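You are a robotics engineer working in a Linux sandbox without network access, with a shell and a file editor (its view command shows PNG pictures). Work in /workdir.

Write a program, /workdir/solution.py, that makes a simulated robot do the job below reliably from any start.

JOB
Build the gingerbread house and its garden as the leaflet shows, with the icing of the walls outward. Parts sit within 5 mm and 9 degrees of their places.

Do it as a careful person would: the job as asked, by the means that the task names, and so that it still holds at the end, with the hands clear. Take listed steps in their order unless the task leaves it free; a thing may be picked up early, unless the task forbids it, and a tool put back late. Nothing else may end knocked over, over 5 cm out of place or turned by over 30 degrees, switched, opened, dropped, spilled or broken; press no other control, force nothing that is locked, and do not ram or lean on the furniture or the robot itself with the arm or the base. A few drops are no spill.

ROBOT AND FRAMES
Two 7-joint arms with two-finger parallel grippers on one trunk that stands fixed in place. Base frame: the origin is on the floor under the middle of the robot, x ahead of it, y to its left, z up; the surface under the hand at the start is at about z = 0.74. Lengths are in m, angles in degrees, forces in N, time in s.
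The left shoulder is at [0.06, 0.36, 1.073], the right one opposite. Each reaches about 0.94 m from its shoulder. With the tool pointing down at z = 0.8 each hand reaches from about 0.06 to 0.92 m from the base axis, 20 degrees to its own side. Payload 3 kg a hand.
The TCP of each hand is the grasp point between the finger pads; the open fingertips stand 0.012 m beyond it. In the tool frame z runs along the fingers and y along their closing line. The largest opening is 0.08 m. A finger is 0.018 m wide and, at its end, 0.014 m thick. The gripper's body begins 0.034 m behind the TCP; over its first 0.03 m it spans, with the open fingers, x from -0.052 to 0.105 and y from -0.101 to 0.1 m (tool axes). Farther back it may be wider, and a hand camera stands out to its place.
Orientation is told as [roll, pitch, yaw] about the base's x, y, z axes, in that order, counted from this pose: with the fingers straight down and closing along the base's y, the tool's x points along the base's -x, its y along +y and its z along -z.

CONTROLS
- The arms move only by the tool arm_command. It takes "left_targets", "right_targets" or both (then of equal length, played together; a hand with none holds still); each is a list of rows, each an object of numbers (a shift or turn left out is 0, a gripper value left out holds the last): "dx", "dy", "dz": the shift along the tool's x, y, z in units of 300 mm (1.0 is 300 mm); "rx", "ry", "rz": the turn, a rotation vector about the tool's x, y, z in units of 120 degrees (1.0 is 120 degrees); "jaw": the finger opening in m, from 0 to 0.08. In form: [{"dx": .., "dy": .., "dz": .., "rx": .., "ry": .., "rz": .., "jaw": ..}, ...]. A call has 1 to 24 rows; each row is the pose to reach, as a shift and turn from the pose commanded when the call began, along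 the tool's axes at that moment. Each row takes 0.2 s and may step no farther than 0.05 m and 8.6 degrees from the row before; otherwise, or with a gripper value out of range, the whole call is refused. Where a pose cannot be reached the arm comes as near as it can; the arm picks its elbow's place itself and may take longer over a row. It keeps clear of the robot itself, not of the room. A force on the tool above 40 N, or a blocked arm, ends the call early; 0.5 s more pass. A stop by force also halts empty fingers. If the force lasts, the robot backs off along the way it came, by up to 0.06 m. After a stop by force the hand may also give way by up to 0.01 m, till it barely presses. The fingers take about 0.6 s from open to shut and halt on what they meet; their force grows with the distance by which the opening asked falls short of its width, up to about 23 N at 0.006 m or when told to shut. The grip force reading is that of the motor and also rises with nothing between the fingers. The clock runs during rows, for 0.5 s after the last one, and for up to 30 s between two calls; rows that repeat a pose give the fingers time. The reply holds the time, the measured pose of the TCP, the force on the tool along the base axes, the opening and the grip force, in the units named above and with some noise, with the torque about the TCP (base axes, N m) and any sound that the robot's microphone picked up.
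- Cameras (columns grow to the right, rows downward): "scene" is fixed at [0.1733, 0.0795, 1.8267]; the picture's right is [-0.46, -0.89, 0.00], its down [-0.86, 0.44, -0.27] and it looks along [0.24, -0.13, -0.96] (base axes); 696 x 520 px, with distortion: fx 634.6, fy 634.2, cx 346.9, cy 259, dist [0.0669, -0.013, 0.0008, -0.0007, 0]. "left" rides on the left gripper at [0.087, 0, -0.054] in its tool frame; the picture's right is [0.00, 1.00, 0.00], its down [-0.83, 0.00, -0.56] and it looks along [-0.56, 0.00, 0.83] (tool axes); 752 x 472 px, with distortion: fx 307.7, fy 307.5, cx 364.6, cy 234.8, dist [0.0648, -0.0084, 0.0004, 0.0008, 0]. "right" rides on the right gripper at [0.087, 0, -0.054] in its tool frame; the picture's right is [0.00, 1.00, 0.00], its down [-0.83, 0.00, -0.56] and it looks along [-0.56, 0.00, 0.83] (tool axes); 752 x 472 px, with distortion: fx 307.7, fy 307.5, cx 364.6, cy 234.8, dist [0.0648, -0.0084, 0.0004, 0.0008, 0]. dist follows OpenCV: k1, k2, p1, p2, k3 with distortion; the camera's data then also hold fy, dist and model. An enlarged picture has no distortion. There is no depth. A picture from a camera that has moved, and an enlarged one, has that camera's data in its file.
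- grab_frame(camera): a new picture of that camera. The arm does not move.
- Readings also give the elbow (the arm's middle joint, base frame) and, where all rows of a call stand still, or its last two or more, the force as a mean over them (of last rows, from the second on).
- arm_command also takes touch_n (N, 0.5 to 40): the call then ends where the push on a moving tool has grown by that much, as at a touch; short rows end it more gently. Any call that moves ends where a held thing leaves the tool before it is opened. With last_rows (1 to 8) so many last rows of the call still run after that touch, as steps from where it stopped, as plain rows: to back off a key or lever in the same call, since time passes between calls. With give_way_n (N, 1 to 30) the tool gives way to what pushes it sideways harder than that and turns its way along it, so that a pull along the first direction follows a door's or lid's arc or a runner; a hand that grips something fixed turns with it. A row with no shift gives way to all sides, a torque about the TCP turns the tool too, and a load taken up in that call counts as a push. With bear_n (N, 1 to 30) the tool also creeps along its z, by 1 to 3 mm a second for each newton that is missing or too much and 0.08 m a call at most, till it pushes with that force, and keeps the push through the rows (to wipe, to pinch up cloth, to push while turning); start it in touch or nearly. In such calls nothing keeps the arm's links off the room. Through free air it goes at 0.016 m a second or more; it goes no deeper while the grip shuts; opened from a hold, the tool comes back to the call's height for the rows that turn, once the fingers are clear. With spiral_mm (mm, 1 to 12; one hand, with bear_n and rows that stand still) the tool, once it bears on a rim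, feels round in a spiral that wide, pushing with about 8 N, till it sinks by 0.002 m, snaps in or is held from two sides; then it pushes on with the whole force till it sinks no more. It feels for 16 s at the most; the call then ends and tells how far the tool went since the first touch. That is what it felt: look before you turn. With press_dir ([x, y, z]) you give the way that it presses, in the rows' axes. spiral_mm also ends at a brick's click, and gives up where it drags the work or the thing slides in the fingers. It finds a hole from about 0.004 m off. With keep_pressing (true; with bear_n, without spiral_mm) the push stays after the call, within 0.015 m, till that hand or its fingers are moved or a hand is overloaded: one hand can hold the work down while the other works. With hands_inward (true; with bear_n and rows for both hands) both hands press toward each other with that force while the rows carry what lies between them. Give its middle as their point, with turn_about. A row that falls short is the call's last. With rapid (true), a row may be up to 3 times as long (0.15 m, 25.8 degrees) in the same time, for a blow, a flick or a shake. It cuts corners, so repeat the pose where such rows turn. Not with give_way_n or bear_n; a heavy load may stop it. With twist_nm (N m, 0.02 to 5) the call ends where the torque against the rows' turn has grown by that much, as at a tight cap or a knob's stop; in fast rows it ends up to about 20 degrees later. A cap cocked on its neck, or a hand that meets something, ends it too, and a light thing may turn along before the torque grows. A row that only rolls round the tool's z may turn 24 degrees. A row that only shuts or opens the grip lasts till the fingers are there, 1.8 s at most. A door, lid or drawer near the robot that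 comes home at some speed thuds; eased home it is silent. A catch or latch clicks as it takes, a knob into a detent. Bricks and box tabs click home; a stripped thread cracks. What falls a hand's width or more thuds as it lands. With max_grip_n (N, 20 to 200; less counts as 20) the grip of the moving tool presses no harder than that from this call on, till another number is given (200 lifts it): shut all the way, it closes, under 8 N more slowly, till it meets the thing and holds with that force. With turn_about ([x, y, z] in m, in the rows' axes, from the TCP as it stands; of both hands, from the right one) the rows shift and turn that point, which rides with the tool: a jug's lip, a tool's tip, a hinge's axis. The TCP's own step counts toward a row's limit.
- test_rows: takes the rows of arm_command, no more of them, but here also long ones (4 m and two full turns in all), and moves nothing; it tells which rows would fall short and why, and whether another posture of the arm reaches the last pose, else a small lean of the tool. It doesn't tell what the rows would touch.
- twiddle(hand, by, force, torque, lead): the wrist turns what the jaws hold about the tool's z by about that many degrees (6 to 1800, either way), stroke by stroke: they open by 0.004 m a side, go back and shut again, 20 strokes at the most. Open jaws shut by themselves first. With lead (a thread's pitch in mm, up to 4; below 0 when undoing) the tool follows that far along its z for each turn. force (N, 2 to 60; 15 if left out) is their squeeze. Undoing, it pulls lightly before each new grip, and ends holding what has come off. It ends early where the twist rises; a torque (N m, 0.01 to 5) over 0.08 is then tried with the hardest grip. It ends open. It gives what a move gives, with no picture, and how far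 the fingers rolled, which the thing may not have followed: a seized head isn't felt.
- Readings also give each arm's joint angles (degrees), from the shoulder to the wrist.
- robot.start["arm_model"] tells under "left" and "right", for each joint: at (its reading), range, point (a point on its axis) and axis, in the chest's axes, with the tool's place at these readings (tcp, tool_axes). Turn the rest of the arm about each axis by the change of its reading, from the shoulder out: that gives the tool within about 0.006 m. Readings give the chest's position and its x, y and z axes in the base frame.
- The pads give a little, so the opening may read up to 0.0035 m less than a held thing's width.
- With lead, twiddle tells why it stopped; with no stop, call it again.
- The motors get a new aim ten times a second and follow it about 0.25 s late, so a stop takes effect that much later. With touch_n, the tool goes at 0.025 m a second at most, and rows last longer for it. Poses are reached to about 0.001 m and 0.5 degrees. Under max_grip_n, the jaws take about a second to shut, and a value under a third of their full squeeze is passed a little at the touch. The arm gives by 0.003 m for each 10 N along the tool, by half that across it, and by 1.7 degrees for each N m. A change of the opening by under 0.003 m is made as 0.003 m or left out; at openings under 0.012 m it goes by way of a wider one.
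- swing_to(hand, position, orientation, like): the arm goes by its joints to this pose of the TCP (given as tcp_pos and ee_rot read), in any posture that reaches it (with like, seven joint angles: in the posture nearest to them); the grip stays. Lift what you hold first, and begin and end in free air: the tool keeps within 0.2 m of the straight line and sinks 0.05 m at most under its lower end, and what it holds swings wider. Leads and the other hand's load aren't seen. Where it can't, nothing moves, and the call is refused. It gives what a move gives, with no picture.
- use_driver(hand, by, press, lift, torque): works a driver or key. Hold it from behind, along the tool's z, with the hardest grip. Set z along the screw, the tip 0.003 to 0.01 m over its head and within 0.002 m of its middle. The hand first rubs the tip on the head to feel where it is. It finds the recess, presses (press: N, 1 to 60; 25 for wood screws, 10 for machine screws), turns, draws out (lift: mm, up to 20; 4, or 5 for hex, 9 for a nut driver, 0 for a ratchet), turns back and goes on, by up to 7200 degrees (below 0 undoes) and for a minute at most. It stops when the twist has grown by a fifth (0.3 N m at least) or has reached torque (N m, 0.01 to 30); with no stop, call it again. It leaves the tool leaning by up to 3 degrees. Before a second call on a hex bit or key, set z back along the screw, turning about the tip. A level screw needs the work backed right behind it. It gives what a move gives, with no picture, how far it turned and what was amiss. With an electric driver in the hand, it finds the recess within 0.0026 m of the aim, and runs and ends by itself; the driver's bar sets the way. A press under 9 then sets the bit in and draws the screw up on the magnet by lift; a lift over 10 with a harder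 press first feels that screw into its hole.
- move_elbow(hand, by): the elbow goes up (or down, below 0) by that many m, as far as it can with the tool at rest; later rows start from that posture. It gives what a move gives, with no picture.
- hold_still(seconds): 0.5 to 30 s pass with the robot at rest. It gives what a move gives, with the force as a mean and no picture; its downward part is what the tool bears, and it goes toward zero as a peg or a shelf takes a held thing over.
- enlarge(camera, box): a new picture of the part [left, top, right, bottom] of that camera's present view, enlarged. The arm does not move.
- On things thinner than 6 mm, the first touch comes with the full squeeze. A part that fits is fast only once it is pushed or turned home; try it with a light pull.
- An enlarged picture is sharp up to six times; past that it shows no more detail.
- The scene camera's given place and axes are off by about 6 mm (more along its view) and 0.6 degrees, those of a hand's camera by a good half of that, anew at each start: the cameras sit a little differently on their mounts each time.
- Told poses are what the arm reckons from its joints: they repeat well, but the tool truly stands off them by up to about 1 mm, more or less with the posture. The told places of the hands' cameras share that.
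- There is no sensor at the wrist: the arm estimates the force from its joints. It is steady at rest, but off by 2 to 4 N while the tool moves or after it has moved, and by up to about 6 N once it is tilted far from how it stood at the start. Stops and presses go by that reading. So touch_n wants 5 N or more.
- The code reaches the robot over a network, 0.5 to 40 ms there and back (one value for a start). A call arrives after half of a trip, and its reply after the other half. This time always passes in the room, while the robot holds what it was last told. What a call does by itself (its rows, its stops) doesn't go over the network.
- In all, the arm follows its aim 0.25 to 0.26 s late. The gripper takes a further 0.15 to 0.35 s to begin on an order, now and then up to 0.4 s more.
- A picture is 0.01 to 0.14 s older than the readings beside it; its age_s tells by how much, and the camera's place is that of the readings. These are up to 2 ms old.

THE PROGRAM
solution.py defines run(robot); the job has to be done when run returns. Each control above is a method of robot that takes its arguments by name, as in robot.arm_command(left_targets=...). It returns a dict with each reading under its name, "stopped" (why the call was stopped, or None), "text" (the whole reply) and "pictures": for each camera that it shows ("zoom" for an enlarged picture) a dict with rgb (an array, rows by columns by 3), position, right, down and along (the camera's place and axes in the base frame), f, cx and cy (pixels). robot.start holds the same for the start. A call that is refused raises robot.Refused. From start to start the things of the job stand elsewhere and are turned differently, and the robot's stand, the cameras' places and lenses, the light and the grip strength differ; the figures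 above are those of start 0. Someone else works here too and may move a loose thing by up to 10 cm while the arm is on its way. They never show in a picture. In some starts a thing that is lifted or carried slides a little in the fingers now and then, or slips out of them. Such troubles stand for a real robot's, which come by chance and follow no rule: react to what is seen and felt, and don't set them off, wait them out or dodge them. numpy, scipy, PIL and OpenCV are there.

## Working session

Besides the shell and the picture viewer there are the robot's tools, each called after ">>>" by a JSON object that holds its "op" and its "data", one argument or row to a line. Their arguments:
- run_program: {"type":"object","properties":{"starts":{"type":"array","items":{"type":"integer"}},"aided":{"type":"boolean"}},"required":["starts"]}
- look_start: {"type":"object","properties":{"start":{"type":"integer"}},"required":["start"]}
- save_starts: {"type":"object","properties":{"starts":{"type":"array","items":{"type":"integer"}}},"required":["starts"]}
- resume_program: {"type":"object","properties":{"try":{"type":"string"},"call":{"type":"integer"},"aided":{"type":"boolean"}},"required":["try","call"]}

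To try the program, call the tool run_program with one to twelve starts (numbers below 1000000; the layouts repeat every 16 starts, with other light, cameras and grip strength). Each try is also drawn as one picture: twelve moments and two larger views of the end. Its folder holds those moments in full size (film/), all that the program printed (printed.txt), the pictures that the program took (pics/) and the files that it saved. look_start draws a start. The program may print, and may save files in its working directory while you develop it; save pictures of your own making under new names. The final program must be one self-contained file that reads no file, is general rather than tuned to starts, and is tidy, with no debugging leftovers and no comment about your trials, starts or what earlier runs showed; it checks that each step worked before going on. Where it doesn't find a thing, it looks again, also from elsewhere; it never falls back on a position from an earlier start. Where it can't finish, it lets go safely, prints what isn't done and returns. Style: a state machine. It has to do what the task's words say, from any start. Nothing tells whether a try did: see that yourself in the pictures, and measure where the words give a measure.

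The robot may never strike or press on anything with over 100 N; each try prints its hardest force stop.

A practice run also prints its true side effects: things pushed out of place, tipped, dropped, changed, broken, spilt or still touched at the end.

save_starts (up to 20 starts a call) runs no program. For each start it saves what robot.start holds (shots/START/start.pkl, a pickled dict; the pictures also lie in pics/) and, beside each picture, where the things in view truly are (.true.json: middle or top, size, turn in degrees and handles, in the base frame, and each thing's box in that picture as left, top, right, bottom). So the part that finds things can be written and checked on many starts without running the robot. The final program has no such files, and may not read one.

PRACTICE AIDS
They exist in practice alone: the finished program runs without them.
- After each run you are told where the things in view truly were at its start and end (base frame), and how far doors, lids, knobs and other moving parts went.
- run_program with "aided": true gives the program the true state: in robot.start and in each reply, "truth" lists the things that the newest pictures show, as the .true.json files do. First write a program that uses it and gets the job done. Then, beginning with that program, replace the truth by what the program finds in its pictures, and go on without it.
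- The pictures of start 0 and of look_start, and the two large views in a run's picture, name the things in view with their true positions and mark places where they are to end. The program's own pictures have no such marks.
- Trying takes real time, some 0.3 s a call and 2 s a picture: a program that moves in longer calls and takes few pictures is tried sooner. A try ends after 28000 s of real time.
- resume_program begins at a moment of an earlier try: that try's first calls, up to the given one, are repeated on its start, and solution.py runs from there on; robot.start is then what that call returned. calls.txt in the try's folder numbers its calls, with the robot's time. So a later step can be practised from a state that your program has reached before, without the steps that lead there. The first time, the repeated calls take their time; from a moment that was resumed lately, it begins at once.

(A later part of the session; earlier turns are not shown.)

```bash
cd /workdir && wc -l dev/src/*.py && cat dev/src/10_geometry.py dev/src/20_shapes.py
```

```text
    92 dev/src/10_geometry.py
   195 dev/src/20_shapes.py
   316 dev/src/30_vision.py
    83 dev/src/35_search.py
   178 dev/src/40_parts.py
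   212 dev/src/50_arm.py
   293 dev/src/60_plan.py
   442 dev/src/65_world.py
   449 dev/src/70_job.py
  2260 total
"""Builds the gingerbread house and its garden.

The job is a state machine (class Job): survey the table, then for each part of the leaflet
find it, plan a grip, pick it, carry it, seat it and verify it.  Things are found by fitting
their shapes to the pictures of the hand cameras, which are calibrated on the holes of the base.

Lengths are in mm and angles in degrees; a pose is a 4x4 matrix in the robot's base frame.
"""
import itertools
from collections import namedtuple
from enum import Enum
from functools import cached_property

import cv2
import numpy as np
from scipy import ndimage
from scipy.optimize import least_squares
from scipy.spatial import ConvexHull
from scipy.spatial.transform import Rotation


# ------------------------------------------------------------------------------------- geometry

def frame(place=(0, 0, 0), rx=0.0, ry=0.0, rz=0.0):
    """The pose at a place, turned about x, y and z in that order."""
    pose = np.eye(4)
    pose[:3, :3] = Rotation.from_euler("xyz", [rx, ry, rz], degrees=True).as_matrix()
    pose[:3, 3] = place
    return pose


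def twist(vector):
    """The pose (or poses) of a shift and a rotation vector."""
    vector = np.asarray(vector, float)
    pose = np.zeros(vector.shape[:-1] + (4, 4))
    pose[..., :3, :3] = Rotation.from_rotvec(vector[..., 3:], degrees=True).as_matrix()
    pose[..., :3, 3] = vector[..., :3]
    pose[..., 3, 3] = 1
    return pose


def offset(origin, pose):
    """The shift and the rotation vector that lead from origin to pose, in the axes of origin."""
    step = inverse(origin) @ pose
    return np.r_[step[:3, 3], Rotation.from_matrix(step[:3, :3]).as_rotvec(degrees=True)]


def inverse(pose):
    return np.linalg.inv(pose)


def moved(pose, points):
    """The points, given in the frame of a pose (or of several), in the frame outside it."""
    points = np.asarray(points, float)
    if pose.ndim == 2:
        return points @ pose[:3, :3].T + pose[:3, 3]
    return points @ pose[:, :3, :3].transpose(0, 2, 1) + pose[:, None, :3, 3]


def shifted(pose, shift):
    pose = pose.copy()
    pose[..., :3, 3] += shift
    return pose


def raised(pose, height):
    return shifted(pose, (0, 0, height))


def norm(vectors):
    return np.linalg.norm(vectors, axis=-1)


def unit(vectors):
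    return vectors / (norm(vectors)[..., None] + 1e-12)


def angle(a, b):
    return np.degrees(np.arccos(np.clip((unit(np.asarray(a, float)) * unit(np.asarray(b, float))).sum(-1), -1, 1)))


def heading(vector):
    return np.degrees(np.arctan2(vector[1], vector[0]))


def ramp(value, zero, one):
    return np.clip((value - zero) / (one - zero), 0, 1)


UP = np.array([0.0, 0.0, 1.0])
DOWN = frame(ry=180)
HALF_TURN = frame(rz=180)


# --------------------------------------------------------------------------------------- shapes

GINGER, WOOD, RED, GREEN, YELLOW, WHITE, DARK = (1 << bit for bit in range(7))
STRIPED = RED | WHITE

Rim = namedtuple("Rim", "point tangent outward faces colour")


class Shape:
    """A solid made of convex pieces, each a cloud of corners with a colour, and of dark holes in its top.

    It looks the same after each of spins equal turns about its z.
    """

    def __init__(self, pieces, holes=(), spins=1, spacing=2.5, rim_above=-np.inf):
        self.pieces = [np.asarray(corners, float) for corners, _ in pieces]
        self.colours = np.array([colour for _, colour in pieces])
        self.corners = np.vstack(self.pieces)
        self.centre = (self.corners.min(0) + self.corners.max(0)) / 2
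        self.radius = norm(self.corners - self.centre).max()
        self.holes = holes
        self.spins = np.array([frame(rz=360 * k / spins) for k in range(spins)])
        self.hulls = [ConvexHull(corners) for corners in self.pieces]
        self.planes = [np.unique(hull.equations.round(5), axis=0) for hull in self.hulls]
        samples = [sample for hull, colour in zip(self.hulls, self.colours)
                   for sample in self._edges(hull, colour, spacing) if sample[0][2] > rim_above]
        samples += [sample for hole in holes for sample in self._hole(hole)]
        self.rim = Rim(*(np.array(column) for column in zip(*samples)))
        self.core, self.core_colour = self._core()

    @staticmethod
    def _edges(hull, colour, spacing):
        for face, (corners, neighbours) in enumerate(zip(hull.simplices, hull.neighbors)):
            for opposite, other in enumerate(neighbours):
                normals = hull.equations[[face, other], :3]
                if other > face and normals[0] @ normals[1] < 0.9999:
                    a, b = hull.points[np.delete(corners, opposite)]
                    for point in along(a, b, spacing):
                        yield point, unit(b - a), normals.sum(0), normals, colour

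    @staticmethod
    def _hole(outline):
        for a, b in zip(outline, np.roll(outline, -1, 0)):
            outward = np.cross(unit(b - a), UP)
            for point in along(a, b, 3.0):
                yield point, unit(b - a), outward, (UP - 1.5 * outward, -UP), DARK

    def _core(self):
        """Points spread through the solid, with their colours."""
        random = np.random.default_rng(0)
        share = np.array([hull.area for hull in self.hulls])
        points, colours = [], []
        for corners, planes, colour, count in zip(self.pieces, self.planes, self.colours, 80 * share / share.sum()):
            cloud = random.uniform(corners.min(0), corners.max(0), (2000, 3))
            cloud = cloud[(cloud @ planes[:, :3].T + planes[:, 3]).max(1) < -1.0]
            gap = norm(cloud - cloud.mean(0))
            for _ in range(max(int(count), 6)):
                points.append(cloud[np.argmax(gap)])
                colours.append(colour)
                gap = np.minimum(gap, norm(cloud - points[-1]))
        return np.array(points), np.array(colours)

    def squashed(self, axis, ratio):
        """The shape as it is when pressed to a share of its width along an axis."""
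        return Shape([(corners + (ratio - 1) * np.outer((corners - self.centre) @ axis, axis), colour)
                      for corners, colour in zip(self.pieces, self.colours)], spins=len(self.spins))

    @cached_property
    def skin(self):
        """The corners, and points along the edges and over the faces."""
        faces = [along(start, end, 5.0) for hull in self.hulls for a, b, c in hull.points[hull.simplices]
                 for start, end in zip(np.linspace(a, b, 24), np.linspace(a, c, 24))]
        return np.vstack([thinned(self.corners, 2.0), thinned(self.rim.point, 3.5), thinned(np.vstack(faces), 8.0)])


class Body:
    """A shape at a pose."""

    def __init__(self, shape, pose=None):
        self.shape, self.pose = shape, pose

    @property
    def centre(self):
        return moved(self.pose, self.shape.centre)


def difference(shape, pose, other):
    """How far the shape's middle is shifted between two poses, and the least angle by which it is turned."""
    shift = norm(moved(pose, shape.centre) - moved(other, shape.centre))
    if len(shape.spins) > 2:
        turn = angle(pose[:3, 2], other[:3, 2])
        return shift, min(turn, 180 - turn) if shape is STICK else turn
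    return shift, min(norm(offset(pose @ spin, other)[3:]) for spin in shape.spins)


def along(a, b, spacing):
    count = max(1, int(round(norm(b - a) / spacing)))
    return a + (np.arange(count)[:, None] + 0.5) / count * (b - a)


def thinned(points, spacing):
    return points[np.unique(np.round(points / spacing), axis=0, return_index=True)[1]]


def box(xs, ys, zs):
    return np.array(list(itertools.product(xs, ys, zs)), float)


def turned(profile, sides=20):
    """The corners of a solid of revolution about z, from (radius, height) pairs."""
    turns = np.arange(sides) * 2 * np.pi / sides
    return np.array([(r * np.cos(a), r * np.sin(a), z) for r, z in profile for a in turns])


def rod(a, b, radius):
    axis = unit(np.subtract(b, a))
    side = unit(np.cross(axis, (0.0, 1.0, 0.0)))
    ring = turned([(radius, 0)], 12) @ np.array([side, np.cross(axis, side), axis])
    return np.vstack([ring + a, ring + b])


def slab(half_x, half_y, radius, bottom, top=0.0):
    ring = turned([(radius, bottom), (radius, top)], 16) @ frame(rz=11.25)[:3, :3]
    return ring + np.sign(ring) * (half_x - radius, half_y - radius, 0)


def biscuit(middles, sides=(), tab=None):
    """A plate in the xz plane, from the right halves of its middle pieces and from its pieces on the right."""
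    outlines = [[(sign * x, z) for x, z in half for sign in (1, -1)] for half in middles]
    outlines += [[(sign * x, z) for x, z in side] for side in sides for sign in (1, -1)]
    pieces = [[(x, y, z) for x, z in outline for y in (-4, 4)] for outline in outlines]
    if tab:
        pieces.append(np.vstack([box((-tab, tab), (-4, 4), (0, -11)), box((3 - tab, tab - 3), (-1.5, 1.5), (-14,))]))
    return Shape([(corners, GINGER) for corners in pieces], spins=2)


def slot(x, y, half_x, half_y):
    return np.array([(x + i * half_x, y + j * half_y, -1.3) for i, j in ((1, 1), (-1, 1), (-1, -1), (1, -1))])


def bore(x, y, radius):
    return turned([(radius, -1.3)], 16 if radius > 4 else 10) + (x, y, 0)


def cane():
    bend = [(12 - 12 * np.cos(a), 0, 46 + 12 * np.sin(a)) for a in np.linspace(0, np.pi, 7)]
    spine = np.array([(0, 0, -14)] + bend + [(24, 0, 39.5)], float)
    return Shape([(rod(a - unit(b - a) * (a[2] > 0), b, 4.9), STRIPED) for a, b in zip(spine, spine[1:])])


GABLE = biscuit([[(46, 0), (46, 63.3), (2.2, 94)]],
                [[(46, 38), (58.5, 45.5), (56, 56.3), (46, 63.3)],
                 [(58.5, 45.5), (66.5, 57.5), (61, 61.5), (56, 56.3)]], tab=30)
WALL = biscuit([[(41, 0), (41, 60)]], tab=24)
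FENCE = biscuit([[(38, 0), (38, 24)]], [[(x - 9.5, 24), (x + 9.5, 24), (x, 32)] for x in (9.5, 28.5)], tab=22)
LOWER_TREE = biscuit([[(31, 0), (31, 2), (17, 22)], [(25.5, 22), (20, 31)]],
                     [[(4.6, 31), (20, 31), (12, 44), (4.6, 44)], [(4.6, 44), (19.5, 44), (7.3, 64), (4.6, 64)]], tab=14)
UPPER_TREE = biscuit([[(20, 31), (12, 44)], [(19.5, 44), (0.3, 76)]],
                     [[(4.6, 0), (31, 0), (31, 2), (17, 22), (4.6, 22)], [(4.6, 22), (25.5, 22), (20, 31), (4.6, 31)]])
ROOF = Shape([(turned([(10, 7), (10, 19.5), (8, 22)]), RED), (box((-33, 33), (-62, 62), (0, 7)), GINGER)],
             spins=2)
STICK = Shape([(turned([(7, -60), (7, 60)]), STRIPED)], spins=24)
CANE = cane()
LOLLIPOP = Shape([(moved(frame(rx=90), turned([(13, -5), (15, -3), (15, 3), (13, 5)], 28)), YELLOW),
                  (turned([(1.2, -58), (2.2, -56.8), (2.2, -14)], 10), WHITE)], spins=2)
GUMDROP_PROFILE = [(8.5, 0), (9, 1), (8.6, 14), (7.8, 17.5), (6.2, 20)]
RED_GUMDROP = Shape([(turned(GUMDROP_PROFILE), RED)], spins=24)
GREEN_GUMDROP = Shape([(turned(GUMDROP_PROFILE), GREEN)], spins=24)

WALL_FACE = box(np.arange(-34, 35, 1.5), (-4.1,), np.arange(6, 55, 1.5))

BASE_HOLES = ([slot(0, y, 30.5, 4.25) for y in (-16, 76)] + [bore(-116, -38, 2.8)]
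              + [hole for side in (-1, 1) for hole in (
                  slot(42 * side, 30, 4.25, 24.5), slot(108 * side, 44, 14.5, 4.25), slot(98 * side, -90, 22.5, 4.25),
                  bore(21 * side, -52, 9.7), bore(21 * side, -90, 9.7), bore(62 * side, -52, 5.1))])
BASE_HEIGHT, TRAY_HEIGHT = 20.0, 18.0
BASE = Shape([(slab(146.8, 106.8, 15, -BASE_HEIGHT), WHITE), (slab(150, 110, 15, -BASE_HEIGHT, -15), WHITE)],
             BASE_HOLES, spacing=8, rim_above=-0.1)
RACK = Shape([(slab(110, 145, 8, -TRAY_HEIGHT), WOOD)], spacing=6)
BOARD = Shape([(slab(110, 145, 8, -TRAY_HEIGHT), WOOD)]
              + [(box((x - 4, x + 4), (y - 2.5, y + 2.5), (0, 8)), 0) for x in (-45, 45) for y in (-27.5, -8.5)],
              spacing=6)
LEAFLET = Shape([([(x, y, z) for x in (-230, 230) for y, z in ((0, 0), (120, 275), (150, 275), (260, 0))], WHITE)],
                spacing=50)
NEIGHBOURS = Shape([(box((-700, -160), (-250, 400), (-TRAY_HEIGHT, 60)), 0)], spacing=200)

FINGER = Shape([(box((-9, 9), (0, 14.5), (-7, 12)), DARK),
                (np.vstack([box((-9, 9), (2, 15), (-7,)), box((-10.5, 10.5), (2, 26), (-25, -34))]), WHITE)])
PALM = Shape([(np.vstack([box((-19, 19), (-101, 101), (-34,)), box((-31, 31), (-101, 101), (-100, -110))]), WHITE),
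              (box((-52, -20), (-16, 16), (-46, -82)), DARK),
              ([(x, y, -h) for x, h in ((76, 62), (97, 49), (111, 69), (91, 83)) for y in (-14, 14)], DARK),
              ([(x, y, -h) for x, h in ((25, 88), (25, 102), (80, 66), (90, 80)) for y in (-10, 10)], DARK),
              (turned([(46, -105), (46, -160)], 12), WHITE)], spacing=4)
```

```bash
cd /workdir && cat dev/src/70_job.py | head -420
```

```text
# ------------------------------------------------------------------------------------------ job

State = Enum("State", "SURVEY NEXT CHOOSE SEARCH STUDY PLAN SHOVE PICK HAND_OVER CARRY ALIGN MEASURE SEAT RELEASE "
                      "VERIFY INSPECT RECOVER LET_GO PARK DONE")


class Job:
    """The state machine.  Each state is a method that returns the next state or raises a Setback."""

    PATIENCE = 12
    SLIP_TURNS = (-32, -17, 17, 32)

    def __init__(self, robot):
        self.world = World(Rig(robot))
        self.strategy = Strategy(self.world)
        self.surveyed, self.inspections = False, 0
        # The present step: the part that it needs, and the part that is being moved for it.
        self.step, self.setbacks, self.searches, self.redone = None, 0, 0, 0
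        self.needed = self.part = self.last_seen = None
        # The present move: its plan, where the part came from, and how it is being set down.
        self.route = self.origin = self.arm = self.wide = None
        self.stance = self.seat_pose = self.height = None
        self.drift, self.seatings, self.measures, self.short = np.eye(4), 0, 0, 0.0
        self.hold_doubted = self.witnessed = self.base_checked = False

    def run(self):
        state = State.SURVEY
        while state is not State.DONE:
            try:
                state = getattr(self, state.name.lower())()
            except Setback as setback:
                print(f"{self.step.kind.name if self.step else 'table'}, {state.name.lower()}: {setback}")
                self.setbacks += 1
                following = State.RECOVER if self.setbacks < self.PATIENCE + 3 else State.LET_GO
                state = {State.LET_GO: State.PARK, State.PARK: State.DONE}.get(state, following)
        for step in self.steps_left():
            print(f"Not done: {step.kind.name}")

    def steps_left(self):
        return [step for step in STEPS if not any(part.step is step for part in self.world.parts)]

    def candidates(self):
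        return [part for part in self.world.parts if part.kind is self.step.kind and part.step is None]

    @property
    def strict(self):
        """Whether a part that is only just within its bounds is still worth seating anew."""
        return self.redone < 2 and self.setbacks < 5

    # Finding out what to do.

    def survey(self):
        self.world.survey()
        self.surveyed = True
        return State.NEXT

    def next(self):
        left = self.steps_left()
        self.step, self.last_seen = left[0] if left else None, None
        self.setbacks = self.searches = self.redone = 0
        for arm in self.world.arms:
            arm.mishaps = []
        return State.CHOOSE if left else State.INSPECT

    def choose(self):
        """Of the parts that would do for the step, takes the easiest; but first one that the step would wall in."""
        parts = [part for part in self.candidates() if part.pose is not None]
        if self.setbacks >= self.PATIENCE:
            return State.PARK
        if len(parts) < sum(step.kind is self.step.kind for step in self.steps_left()) and not (parts and self.searches):
            return State.SEARCH
        goal = self.strategy.goal(self.step)

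        def effort(part):
            if norm(part.pose[:3, 3] - goal.pose[:3, 3]) < 45:
                return 0
            plan = self.strategy.direct(part, goal)
            return plan.cost if plan else 99 - part.centre[2] / 100

        self.needed = min(parts, key=effort) if len(parts) > 1 else parts[0]
        self.part = self.strategy.endangered(self.step) or self.needed
        return State.PLAN if self.part.slab is self.world.rack else State.STUDY

    def search(self):
        """Looks for the step's parts, first where one was last seen and then farther and farther from there."""
        world, from_rack = self.world, any(self.step.kind is kind for kind, _ in RACK_PARTS)
        near = self.last_seen if self.last_seen is not None else (world.rack if from_rack else world.board).centre
        places = [(slab, np.array((x, 0, 0))) for slab in world.slabs for x in (0, 150, -150)]
        places += [(world.board, np.array((0, -170, 0))), (world.rack, np.array((0, 170, 0)))]
        places.sort(key=lambda place: norm(place[0].centre + place[1] - near) + norm(place[1]))
        slab, aside = places[self.searches % len(places)]
        self.searches += 1
        if self.searches == 2:
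            world.recheck()
        world.sweep(slab, [part for part in world.parts if part in world.waiting() or part in self.candidates()], aside)
        if all(part.pose is None for part in self.candidates()):
            raise Setback("not found")
        return State.CHOOSE

    def study(self):
        """Looks closely at the chosen part, to know just how it lies."""
        part = self.part
        self.last_seen = part.centre
        views = self.world.study(part)
        found = self.world.fit_part(part, views)
        if found.quality > (0.35 if part.slab else 0.55):
            part.pose = found.pose
            self.world.face(part, views)
            return State.PLAN
        self.setbacks += 0.5
        if self.world.recheck():
            return State.CHOOSE
        part.pose = part.slab = None
        return State.SEARCH

    def plan(self):
        """Plans to bring the part to its place, to set it down in a better way first or to clear what hinders it."""
        part, strategy, due = self.part, self.strategy, self.part is self.needed
        if due and self.world.in_place(part.pose, self.step, self.strict):
            part.slab, part.step = self.world.base, self.step
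            return State.NEXT
        goal = strategy.goal(next(step for step in self.steps_left() if step.kind is part.kind))
        self.route = strategy.direct(part, goal) if due else None
        if due and not self.route and part.kind.rests is LYING_PLATE:
            self.route = strategy.relay(part, goal)
        elif part.detours < 5 and (not self.route or self.route.cost > 9):
            bound = self.route.cost + 1 if self.route else np.inf
            self.route = strategy.detour(part, goal, None if due else self.needed, bound) or self.route
        if self.route:
            return State.PICK
        if not due:
            part.detours += 1
            return State.CHOOSE
        if strategy.within_reach(part):
            raise Setback("no grip would bring the part to its place")
        self.part = strategy.obstacle(part) or part
        return State.SHOVE if self.part is part else State.STUDY

    # Moving a part.

    def approach(self, arm, stance, opening):
        """Brings the hand over the part and looks at it once more.  Returns the tool's pose for it, None if it is gone."""
        world, part = self.world, self.part
        self.arm, self.wide, self.height, self.last_seen = arm, opening, None, part.centre
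        arm.mishaps.append(stance.tool)
        arm.grip(opening)
        above = raised(backed_off(stance.tool), 35)
        joints = arm.chain.follow(stance.joints, above)
        world.bring(arm, above, stance.joints if joints is None else joints)
        view = arm.look(part.centre, part.shape.radius + 15)
        found = fit(part, [view], world.scene(part), (1, 1, 0.3, 0.3, 0.3, 1), (4, 2.5, 1.5), frame(part.centre))
        if found.quality < 0.4 and view.fill(part, world.scene(part))[1] > 0.25:
            self.setbacks += 1
            return None
        return shifted(stance.tool, (found.quality > 0.4) * (moved(found.pose, part.shape.centre) - part.centre))

    def shove(self):
        """Pushes a part that lies too tight for the fingers to where there is room."""
        shove = self.strategy.shove(self.part)
        if not shove:
            raise Setback("no grip would do")
        arm, tool = shove.arm, self.approach(shove.arm, shove.stance, 0)
        if tool is not None:
            arm.move(raised(tool, 18), 5, touch=10)
            arm.move(tool, 2.5, touch=7)
            arm.glide(shifted(tool, shove.shift), 4, touch=7)
            if norm((arm.tool - tool)[:3, 3]) > norm(shove.shift) / 2:
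                self.part.pose = shove.outcome
            arm.move(shifted(arm.tool, -3 * unit(shove.shift)), 3)
            arm.move(raised(arm.tool, 45), 5)
            self.setbacks += 1
        return State.STUDY if self.setbacks < self.PATIENCE else State.PARK

    def grasp(self, arm, hold):
        """Closes the fingers on the part, which then is the arm's load."""
        part = self.part
        arm.pinch(hold.width)
        if not (arm.gripping() and -5.5 < arm.opening - hold.width < 2.5 and arm.opening > 2):
            raise Setback(f"the fingers closed to {arm.opening:.0f} mm")
        part.shape = part.kind.shape.squashed(hold.tool[:3, 1], min((arm.opening + 0.3 + arm.squeeze / 50) / hold.width, 1))
        arm.load, arm.held, self.seatings, self.drift = part, inverse(hold.tool), 0, np.eye(4)

    def pick(self):
        """Grips the part and lifts it."""
        part, (_, arm, hold, stance, target, relay) = self.part, self.route
        tool = self.approach(arm, stance, hold.width + 2 * stance.gap)
        if tool is None:
            return State.STUDY if self.setbacks < self.PATIENCE else State.PARK
        arm.move(backed_off(tool), 5, touch=10)
        arm.move(tool, 2.5, touch=8)
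        self.grasp(arm, hold)
        arm.mishaps.pop()
        self.hold_doubted, self.base_checked = part.pegged and target.depth > 0, False
        self.origin = Target(part.pose, part.slab, part.kind.depth * bool(part.slab), RETURN_DROPS)
        way, part.slab = part.pose[:3, 2] if self.origin.depth else UP, None
        arm.move(shifted(arm.tool, way * 25), 4)
        return State.HAND_OVER if relay else State.CARRY

    def hand_over(self):
        """Holds the part upright in the air, and takes it over from above with the other hand."""
        world, part, giver, (offer, posture, onward) = self.world, self.part, self.arm, self.route.relay
        taker, tool, wide = onward.arm, onward.pick.tool, onward.hold.width + 28
        self.seatings += 2
        self.check_hold()
        world.park(taker)
        world.bring(giver, offer, posture)
        self.check_hold()
        taker.grip(wide)
        joints = taker.chain.follow(onward.pick.joints, raised(tool, 200))
        if joints is None or not world.planner(taker).visit([(raised(tool, 200), joints)]):
            raise Setback("the hands cannot meet")
        try:
            taker.move(raised(tool, 50), 15)
            taker.move(tool, 2.5, touch=8)
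            self.grasp(taker, onward.hold)
        except Setback:
            taker.grip(wide)
            taker.move(raised(tool, 200))
            raise
        slab, pose = world.vacancies(part.kind)[0]
        self.arm, self.route, self.origin = taker, onward, Target(pose, slab, part.kind.depth, RETURN_DROPS)
        giver.load, self.hold_doubted = None, True
        giver.grip(self.wide)
        giver.move(giver.tool @ frame((0, 0, -60)), 5)
        taker.move(raised(taker.tool, 150))
        return State.CARRY

    def check_hold(self):
        if not self.arm.gripping():
            raise Setback("the part slipped out of the fingers")
        self.part.pose = self.drift @ self.arm.tool @ self.arm.held
        self.last_seen = self.part.centre

    def tool_at(self, height, askew=False):
        """Where the tool has to be told to go for the held part to stand at a height over its place."""
        middle = frame(self.seat_pose[:3, 3])
        pose = raised(middle @ frame(rz=askew * self.route.target.turn) @ inverse(middle) @ self.seat_pose, height)
        return inverse(self.drift) @ pose @ inverse(self.arm.held)

    def carry(self):
        """Brings the part over its place, to where it hangs clear of all round it."""
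        world, arm, part, target = self.world, self.arm, self.part, self.route.target
        self.drift, self.measures, self.witnessed = np.eye(4), 0, False
        self.check_hold()
        planner = world.planner(arm)
        self.stance = planner.best_stance(planner.placings(part.kind, inverse(arm.held), self.route.hold.width, target))
        if not self.stance:
            self.seatings += 5
            raise Setback("the part cannot be set down with this grip")
        self.seat_pose, self.wide = self.stance.tool @ arm.held, self.route.hold.width + 2 * self.stance.gap
        heights = np.arange(target.depth + 12, 150, 4)
        poses = np.array([self.tool_at(height, True) @ arm.held for height in heights])
        self.height = heights[np.argmax(planner.relief.clearance(moved(poses, part.kind.shape.skin)) >= 7)]
        above = self.tool_at(self.height, True)
        self.seatings += 2
        arm.mishaps.append(self.stance.tool)
        if norm(offset(arm.tool, above)) < 25:
            arm.move(above, 4, touch=10)
        else:
            joints = arm.chain.follow(self.stance.joints, above)
            world.bring(arm, above, self.stance.joints if joints is None else joints)
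        arm.mishaps.pop()
        self.seatings -= 2
        return State.ALIGN

    # Setting a part down.

    def look_at_place(self):
        """The view from the hand.  On the base, it tells how far the hand truly stands off its told pose."""
        world, view, before = self.world, self.arm.look(), self.world.base.pose
        if self.route.target.slab is world.base and angle(view.origin - self.route.target.mouth, UP) < 70:
            if world.follow(world.base, [view]):
                self.seat_pose = world.base.pose @ inverse(before) @ self.seat_pose
                self.drift = world.anchor(view, self.seat_pose[:3, 3])
            elif not self.base_checked:
                self.base_checked = not world.recheck()
                raise Setback("the base was not seen in its place")
        return view

    def looks_at_place(self):
        """The same, after the view of the other hand if that still stands by as a witness."""
        views = [self.look_at_place()]
        if self.witnessed:
            place = moved(self.seat_pose, self.part.shape.centre)
            views.insert(0, self.arm.other.look(place, self.part.shape.radius + 55))
            self.world.anchor(views[0], place)
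        return views

    def has_turned(self, views, margin):
        """Whether the views show the part to have turned in the fingers, as clearly as the margin asks."""
        self.check_hold()
        part, tool, scene = self.part, self.drift @ self.arm.tool, self.world.scene(self.part)
        believed = fit(part, views, scene, (0.5, 0.4, 0.5, 0.4, 0.6, 0.4), (2.5, 1.5), tool)
        rival = max((fit(Body(part.shape, tool @ frame(ry=turn) @ self.arm.held), views, scene, (1, 0.3, 1, 0.4, 4, 0.4),
                         (5, 3, 1.5), tool) for turn in self.SLIP_TURNS), key=lambda found: found.quality * found.support)
        return (rival.quality > believed.quality + margin and rival.support > (1 + margin) * believed.support + 20 * margin
                and difference(part.kind.shape, rival.pose, part.pose)[1] > 8)

    def align(self):
        """Checks the part against its place, and lowers it to just over the mouth."""
        depth = self.route.target.depth
        self.check_hold()
        if (self.has_turned([self.look_at_place()], 0.2 if self.measures else 0.08) or self.hold_doubted) and self.measures < 2:
            return State.MEASURE
        if self.height < depth + 25:
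            return State.SEAT
        self.arm.move(self.tool_at(self.height - 4, True), 3, touch=8)
        self.height = depth + 12
        self.arm.move(self.tool_at(self.height, True), 2.5, touch=7)
        return State.ALIGN

    def measure(self):
        """Finds how the part sits in the fingers, with the other hand's camera looking at it from the side."""
        world, arm, part = self.world, self.arm, self.part
        self.height = max(self.height, self.route.target.depth + 32)
        arm.move(self.tool_at(self.height, True), 5, touch=10)
        view = self.look_at_place()
        self.check_hold()
        witness, tool = world.planner(arm.other), self.drift @ arm.tool
        witness.others = np.array([arm.joints, self.stance.joints])
        views = world.examine(part, view, witness)
        guesses = [(0, part.pose), (0.06, raised(part.pose, -7))]
        guesses += [(0.08, tool @ frame(ry=turn) @ arm.held) for turn in self.SLIP_TURNS]
        spread = np.array([2, 0.6, 2, 2.5, 5, 2.5]) * (1 if len(views) > 1 else 0.3)
        fits = [(fit(Body(part.shape, pose), views, world.scene(part), spread, (6, 4, 2.5, 1.5), tool), doubt)
                for doubt, pose in guesses]
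        found = max(fits, key=lambda pair: pair[0].quality - pair[1])[0]
        if found.quality > 0.35:
            arm.held = inverse(tool) @ found.pose
        self.hold_doubted, self.witnessed, self.measures = False, len(views) > 1, self.measures + 1
        return State.ALIGN

    def seat(self):
        """Lowers the part gently into its place; after two misses, each time a little to another side."""
        arm, target, drop = self.arm, self.route.target, self.stance.drop
        self.seatings += 1
        if self.seatings > 2:
            self.drift = shifted(self.drift, 1.4 * frame(rz=120 * self.seatings)[:3, 0])
        self.hold_doubted = True
        if target.turn:
            arm.move(self.tool_at(self.height - 2), 2, touch=10)
        arm.move(self.tool_at(max(target.depth, drop) + 5), 2, touch=7)
        goal = self.tool_at(drop)
        if not arm.glide(goal, 1.5, 7, self.tool_at(max(target.depth, drop) + 3)) and arm.tool[2, 3] > goal[2, 3] + 2:
            arm.glide(goal, 1.0, 9)
        self.check_hold()
        self.short = arm.tool[2, 3] - goal[2, 3]
        if self.short > np.clip(target.depth - 5.5 - drop, 2.5 if target.slab else 7, 8):
            raise Setback(f"the part was held up {self.short:.0f} mm over its place")
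        if target.depth and self.seatings < 4 and self.has_turned(self.looks_at_place(), 0.2):
            raise Setback("the part has turned in the fingers")
        return State.RELEASE

    def open_and_rise(self):
        arm = self.arm
        if arm.load:
            arm.load.shape, arm.load = arm.load.kind.shape, None
        arm.grip(self.wide)
        arm.move(backed_off(arm.tool), 5)
        arm.move(raised(arm.tool, 35), 10)

    def release(self):
        part, target = self.part, self.route.target
        part.pose, part.slab, part.detours = self.seat_pose, target.slab, part.detours + (not target.step)
        self.open_and_rise()
        return State.VERIFY if target.step else State.CHOOSE

    def verify(self):
        """Checks that the part sits in its place: from the hands as they stand and, in any doubt, from the side."""
        world, part = self.world, self.part
        views = self.looks_at_place()
        part.pose = shifted(self.seat_pose, -self.step.aside * world.base.pose[:3, 0])
        found, bar = world.judge(part, views), 0.6
        if found.quality < bar or self.short > 2 or not world.in_place(found.pose, self.step, True):
            found = world.judge(part, world.examine(part, views[-1]))
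            bar = 0.2 if part.kind.depth > 10 and self.short <= 2 else 0.45
        if found.quality < bar or not world.in_place(found.pose, self.step, self.strict):
            self.redone += 1
            self.condemn(part, found)
            raise Setback("the part does not sit in its place")
        part.pose, part.step = found.pose, self.step
        return State.NEXT

    def condemn(self, part, found):
        """Takes back the belief that the part is built in."""
        near = norm(found.pose[:3, 3] - part.pose[:3, 3]) < 12 and part.kind.depth > 10
        part.pose, part.slab, part.step = found.pose if found.quality > 0.4 else None, part.slab if near else None, None

    def inspect(self):
        """Looks over the whole house, and does again what is no longer in its place."""
        world = self.world
        self.inspections += 1
        if self.inspections > 3:
            return State.PARK
        points = np.vstack([part.marks[::8] for part in world.parts])
        views = world.views_of(points, world.scene(), 4, (300,), (30, 50), None)
        if not world.follow(world.base, views) and world.recheck():
            return State.INSPECT
        for view in views:
            world.anchor(view, world.base.centre)
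        for part in world.parts:
            found = world.judge(part, views)
            if found.quality < 0.45 or not world.in_place(found.pose, part.step, False):
                closer = world.examine(part, None)
                found = world.judge(part, closer)
                missing = any(fill < 0.4 and shown > 0.3 for fill, shown in (view.fill(part, world.scene(part))
                                                                             for view in closer))
                if missing or (found.quality > 0.5 and not world.in_place(found.pose, part.step, False)):
                    print(f"{part.kind.name}: no longer in its place")
                    self.condemn(part, found)
        return State.NEXT if self.steps_left() else State.PARK

    # When things go wrong, and at the end.

    def recover(self):
        """After a setback: tries again with the part if it is still held, or puts it back; else begins the step anew."""
        arm = self.arm
        if not self.surveyed:
```

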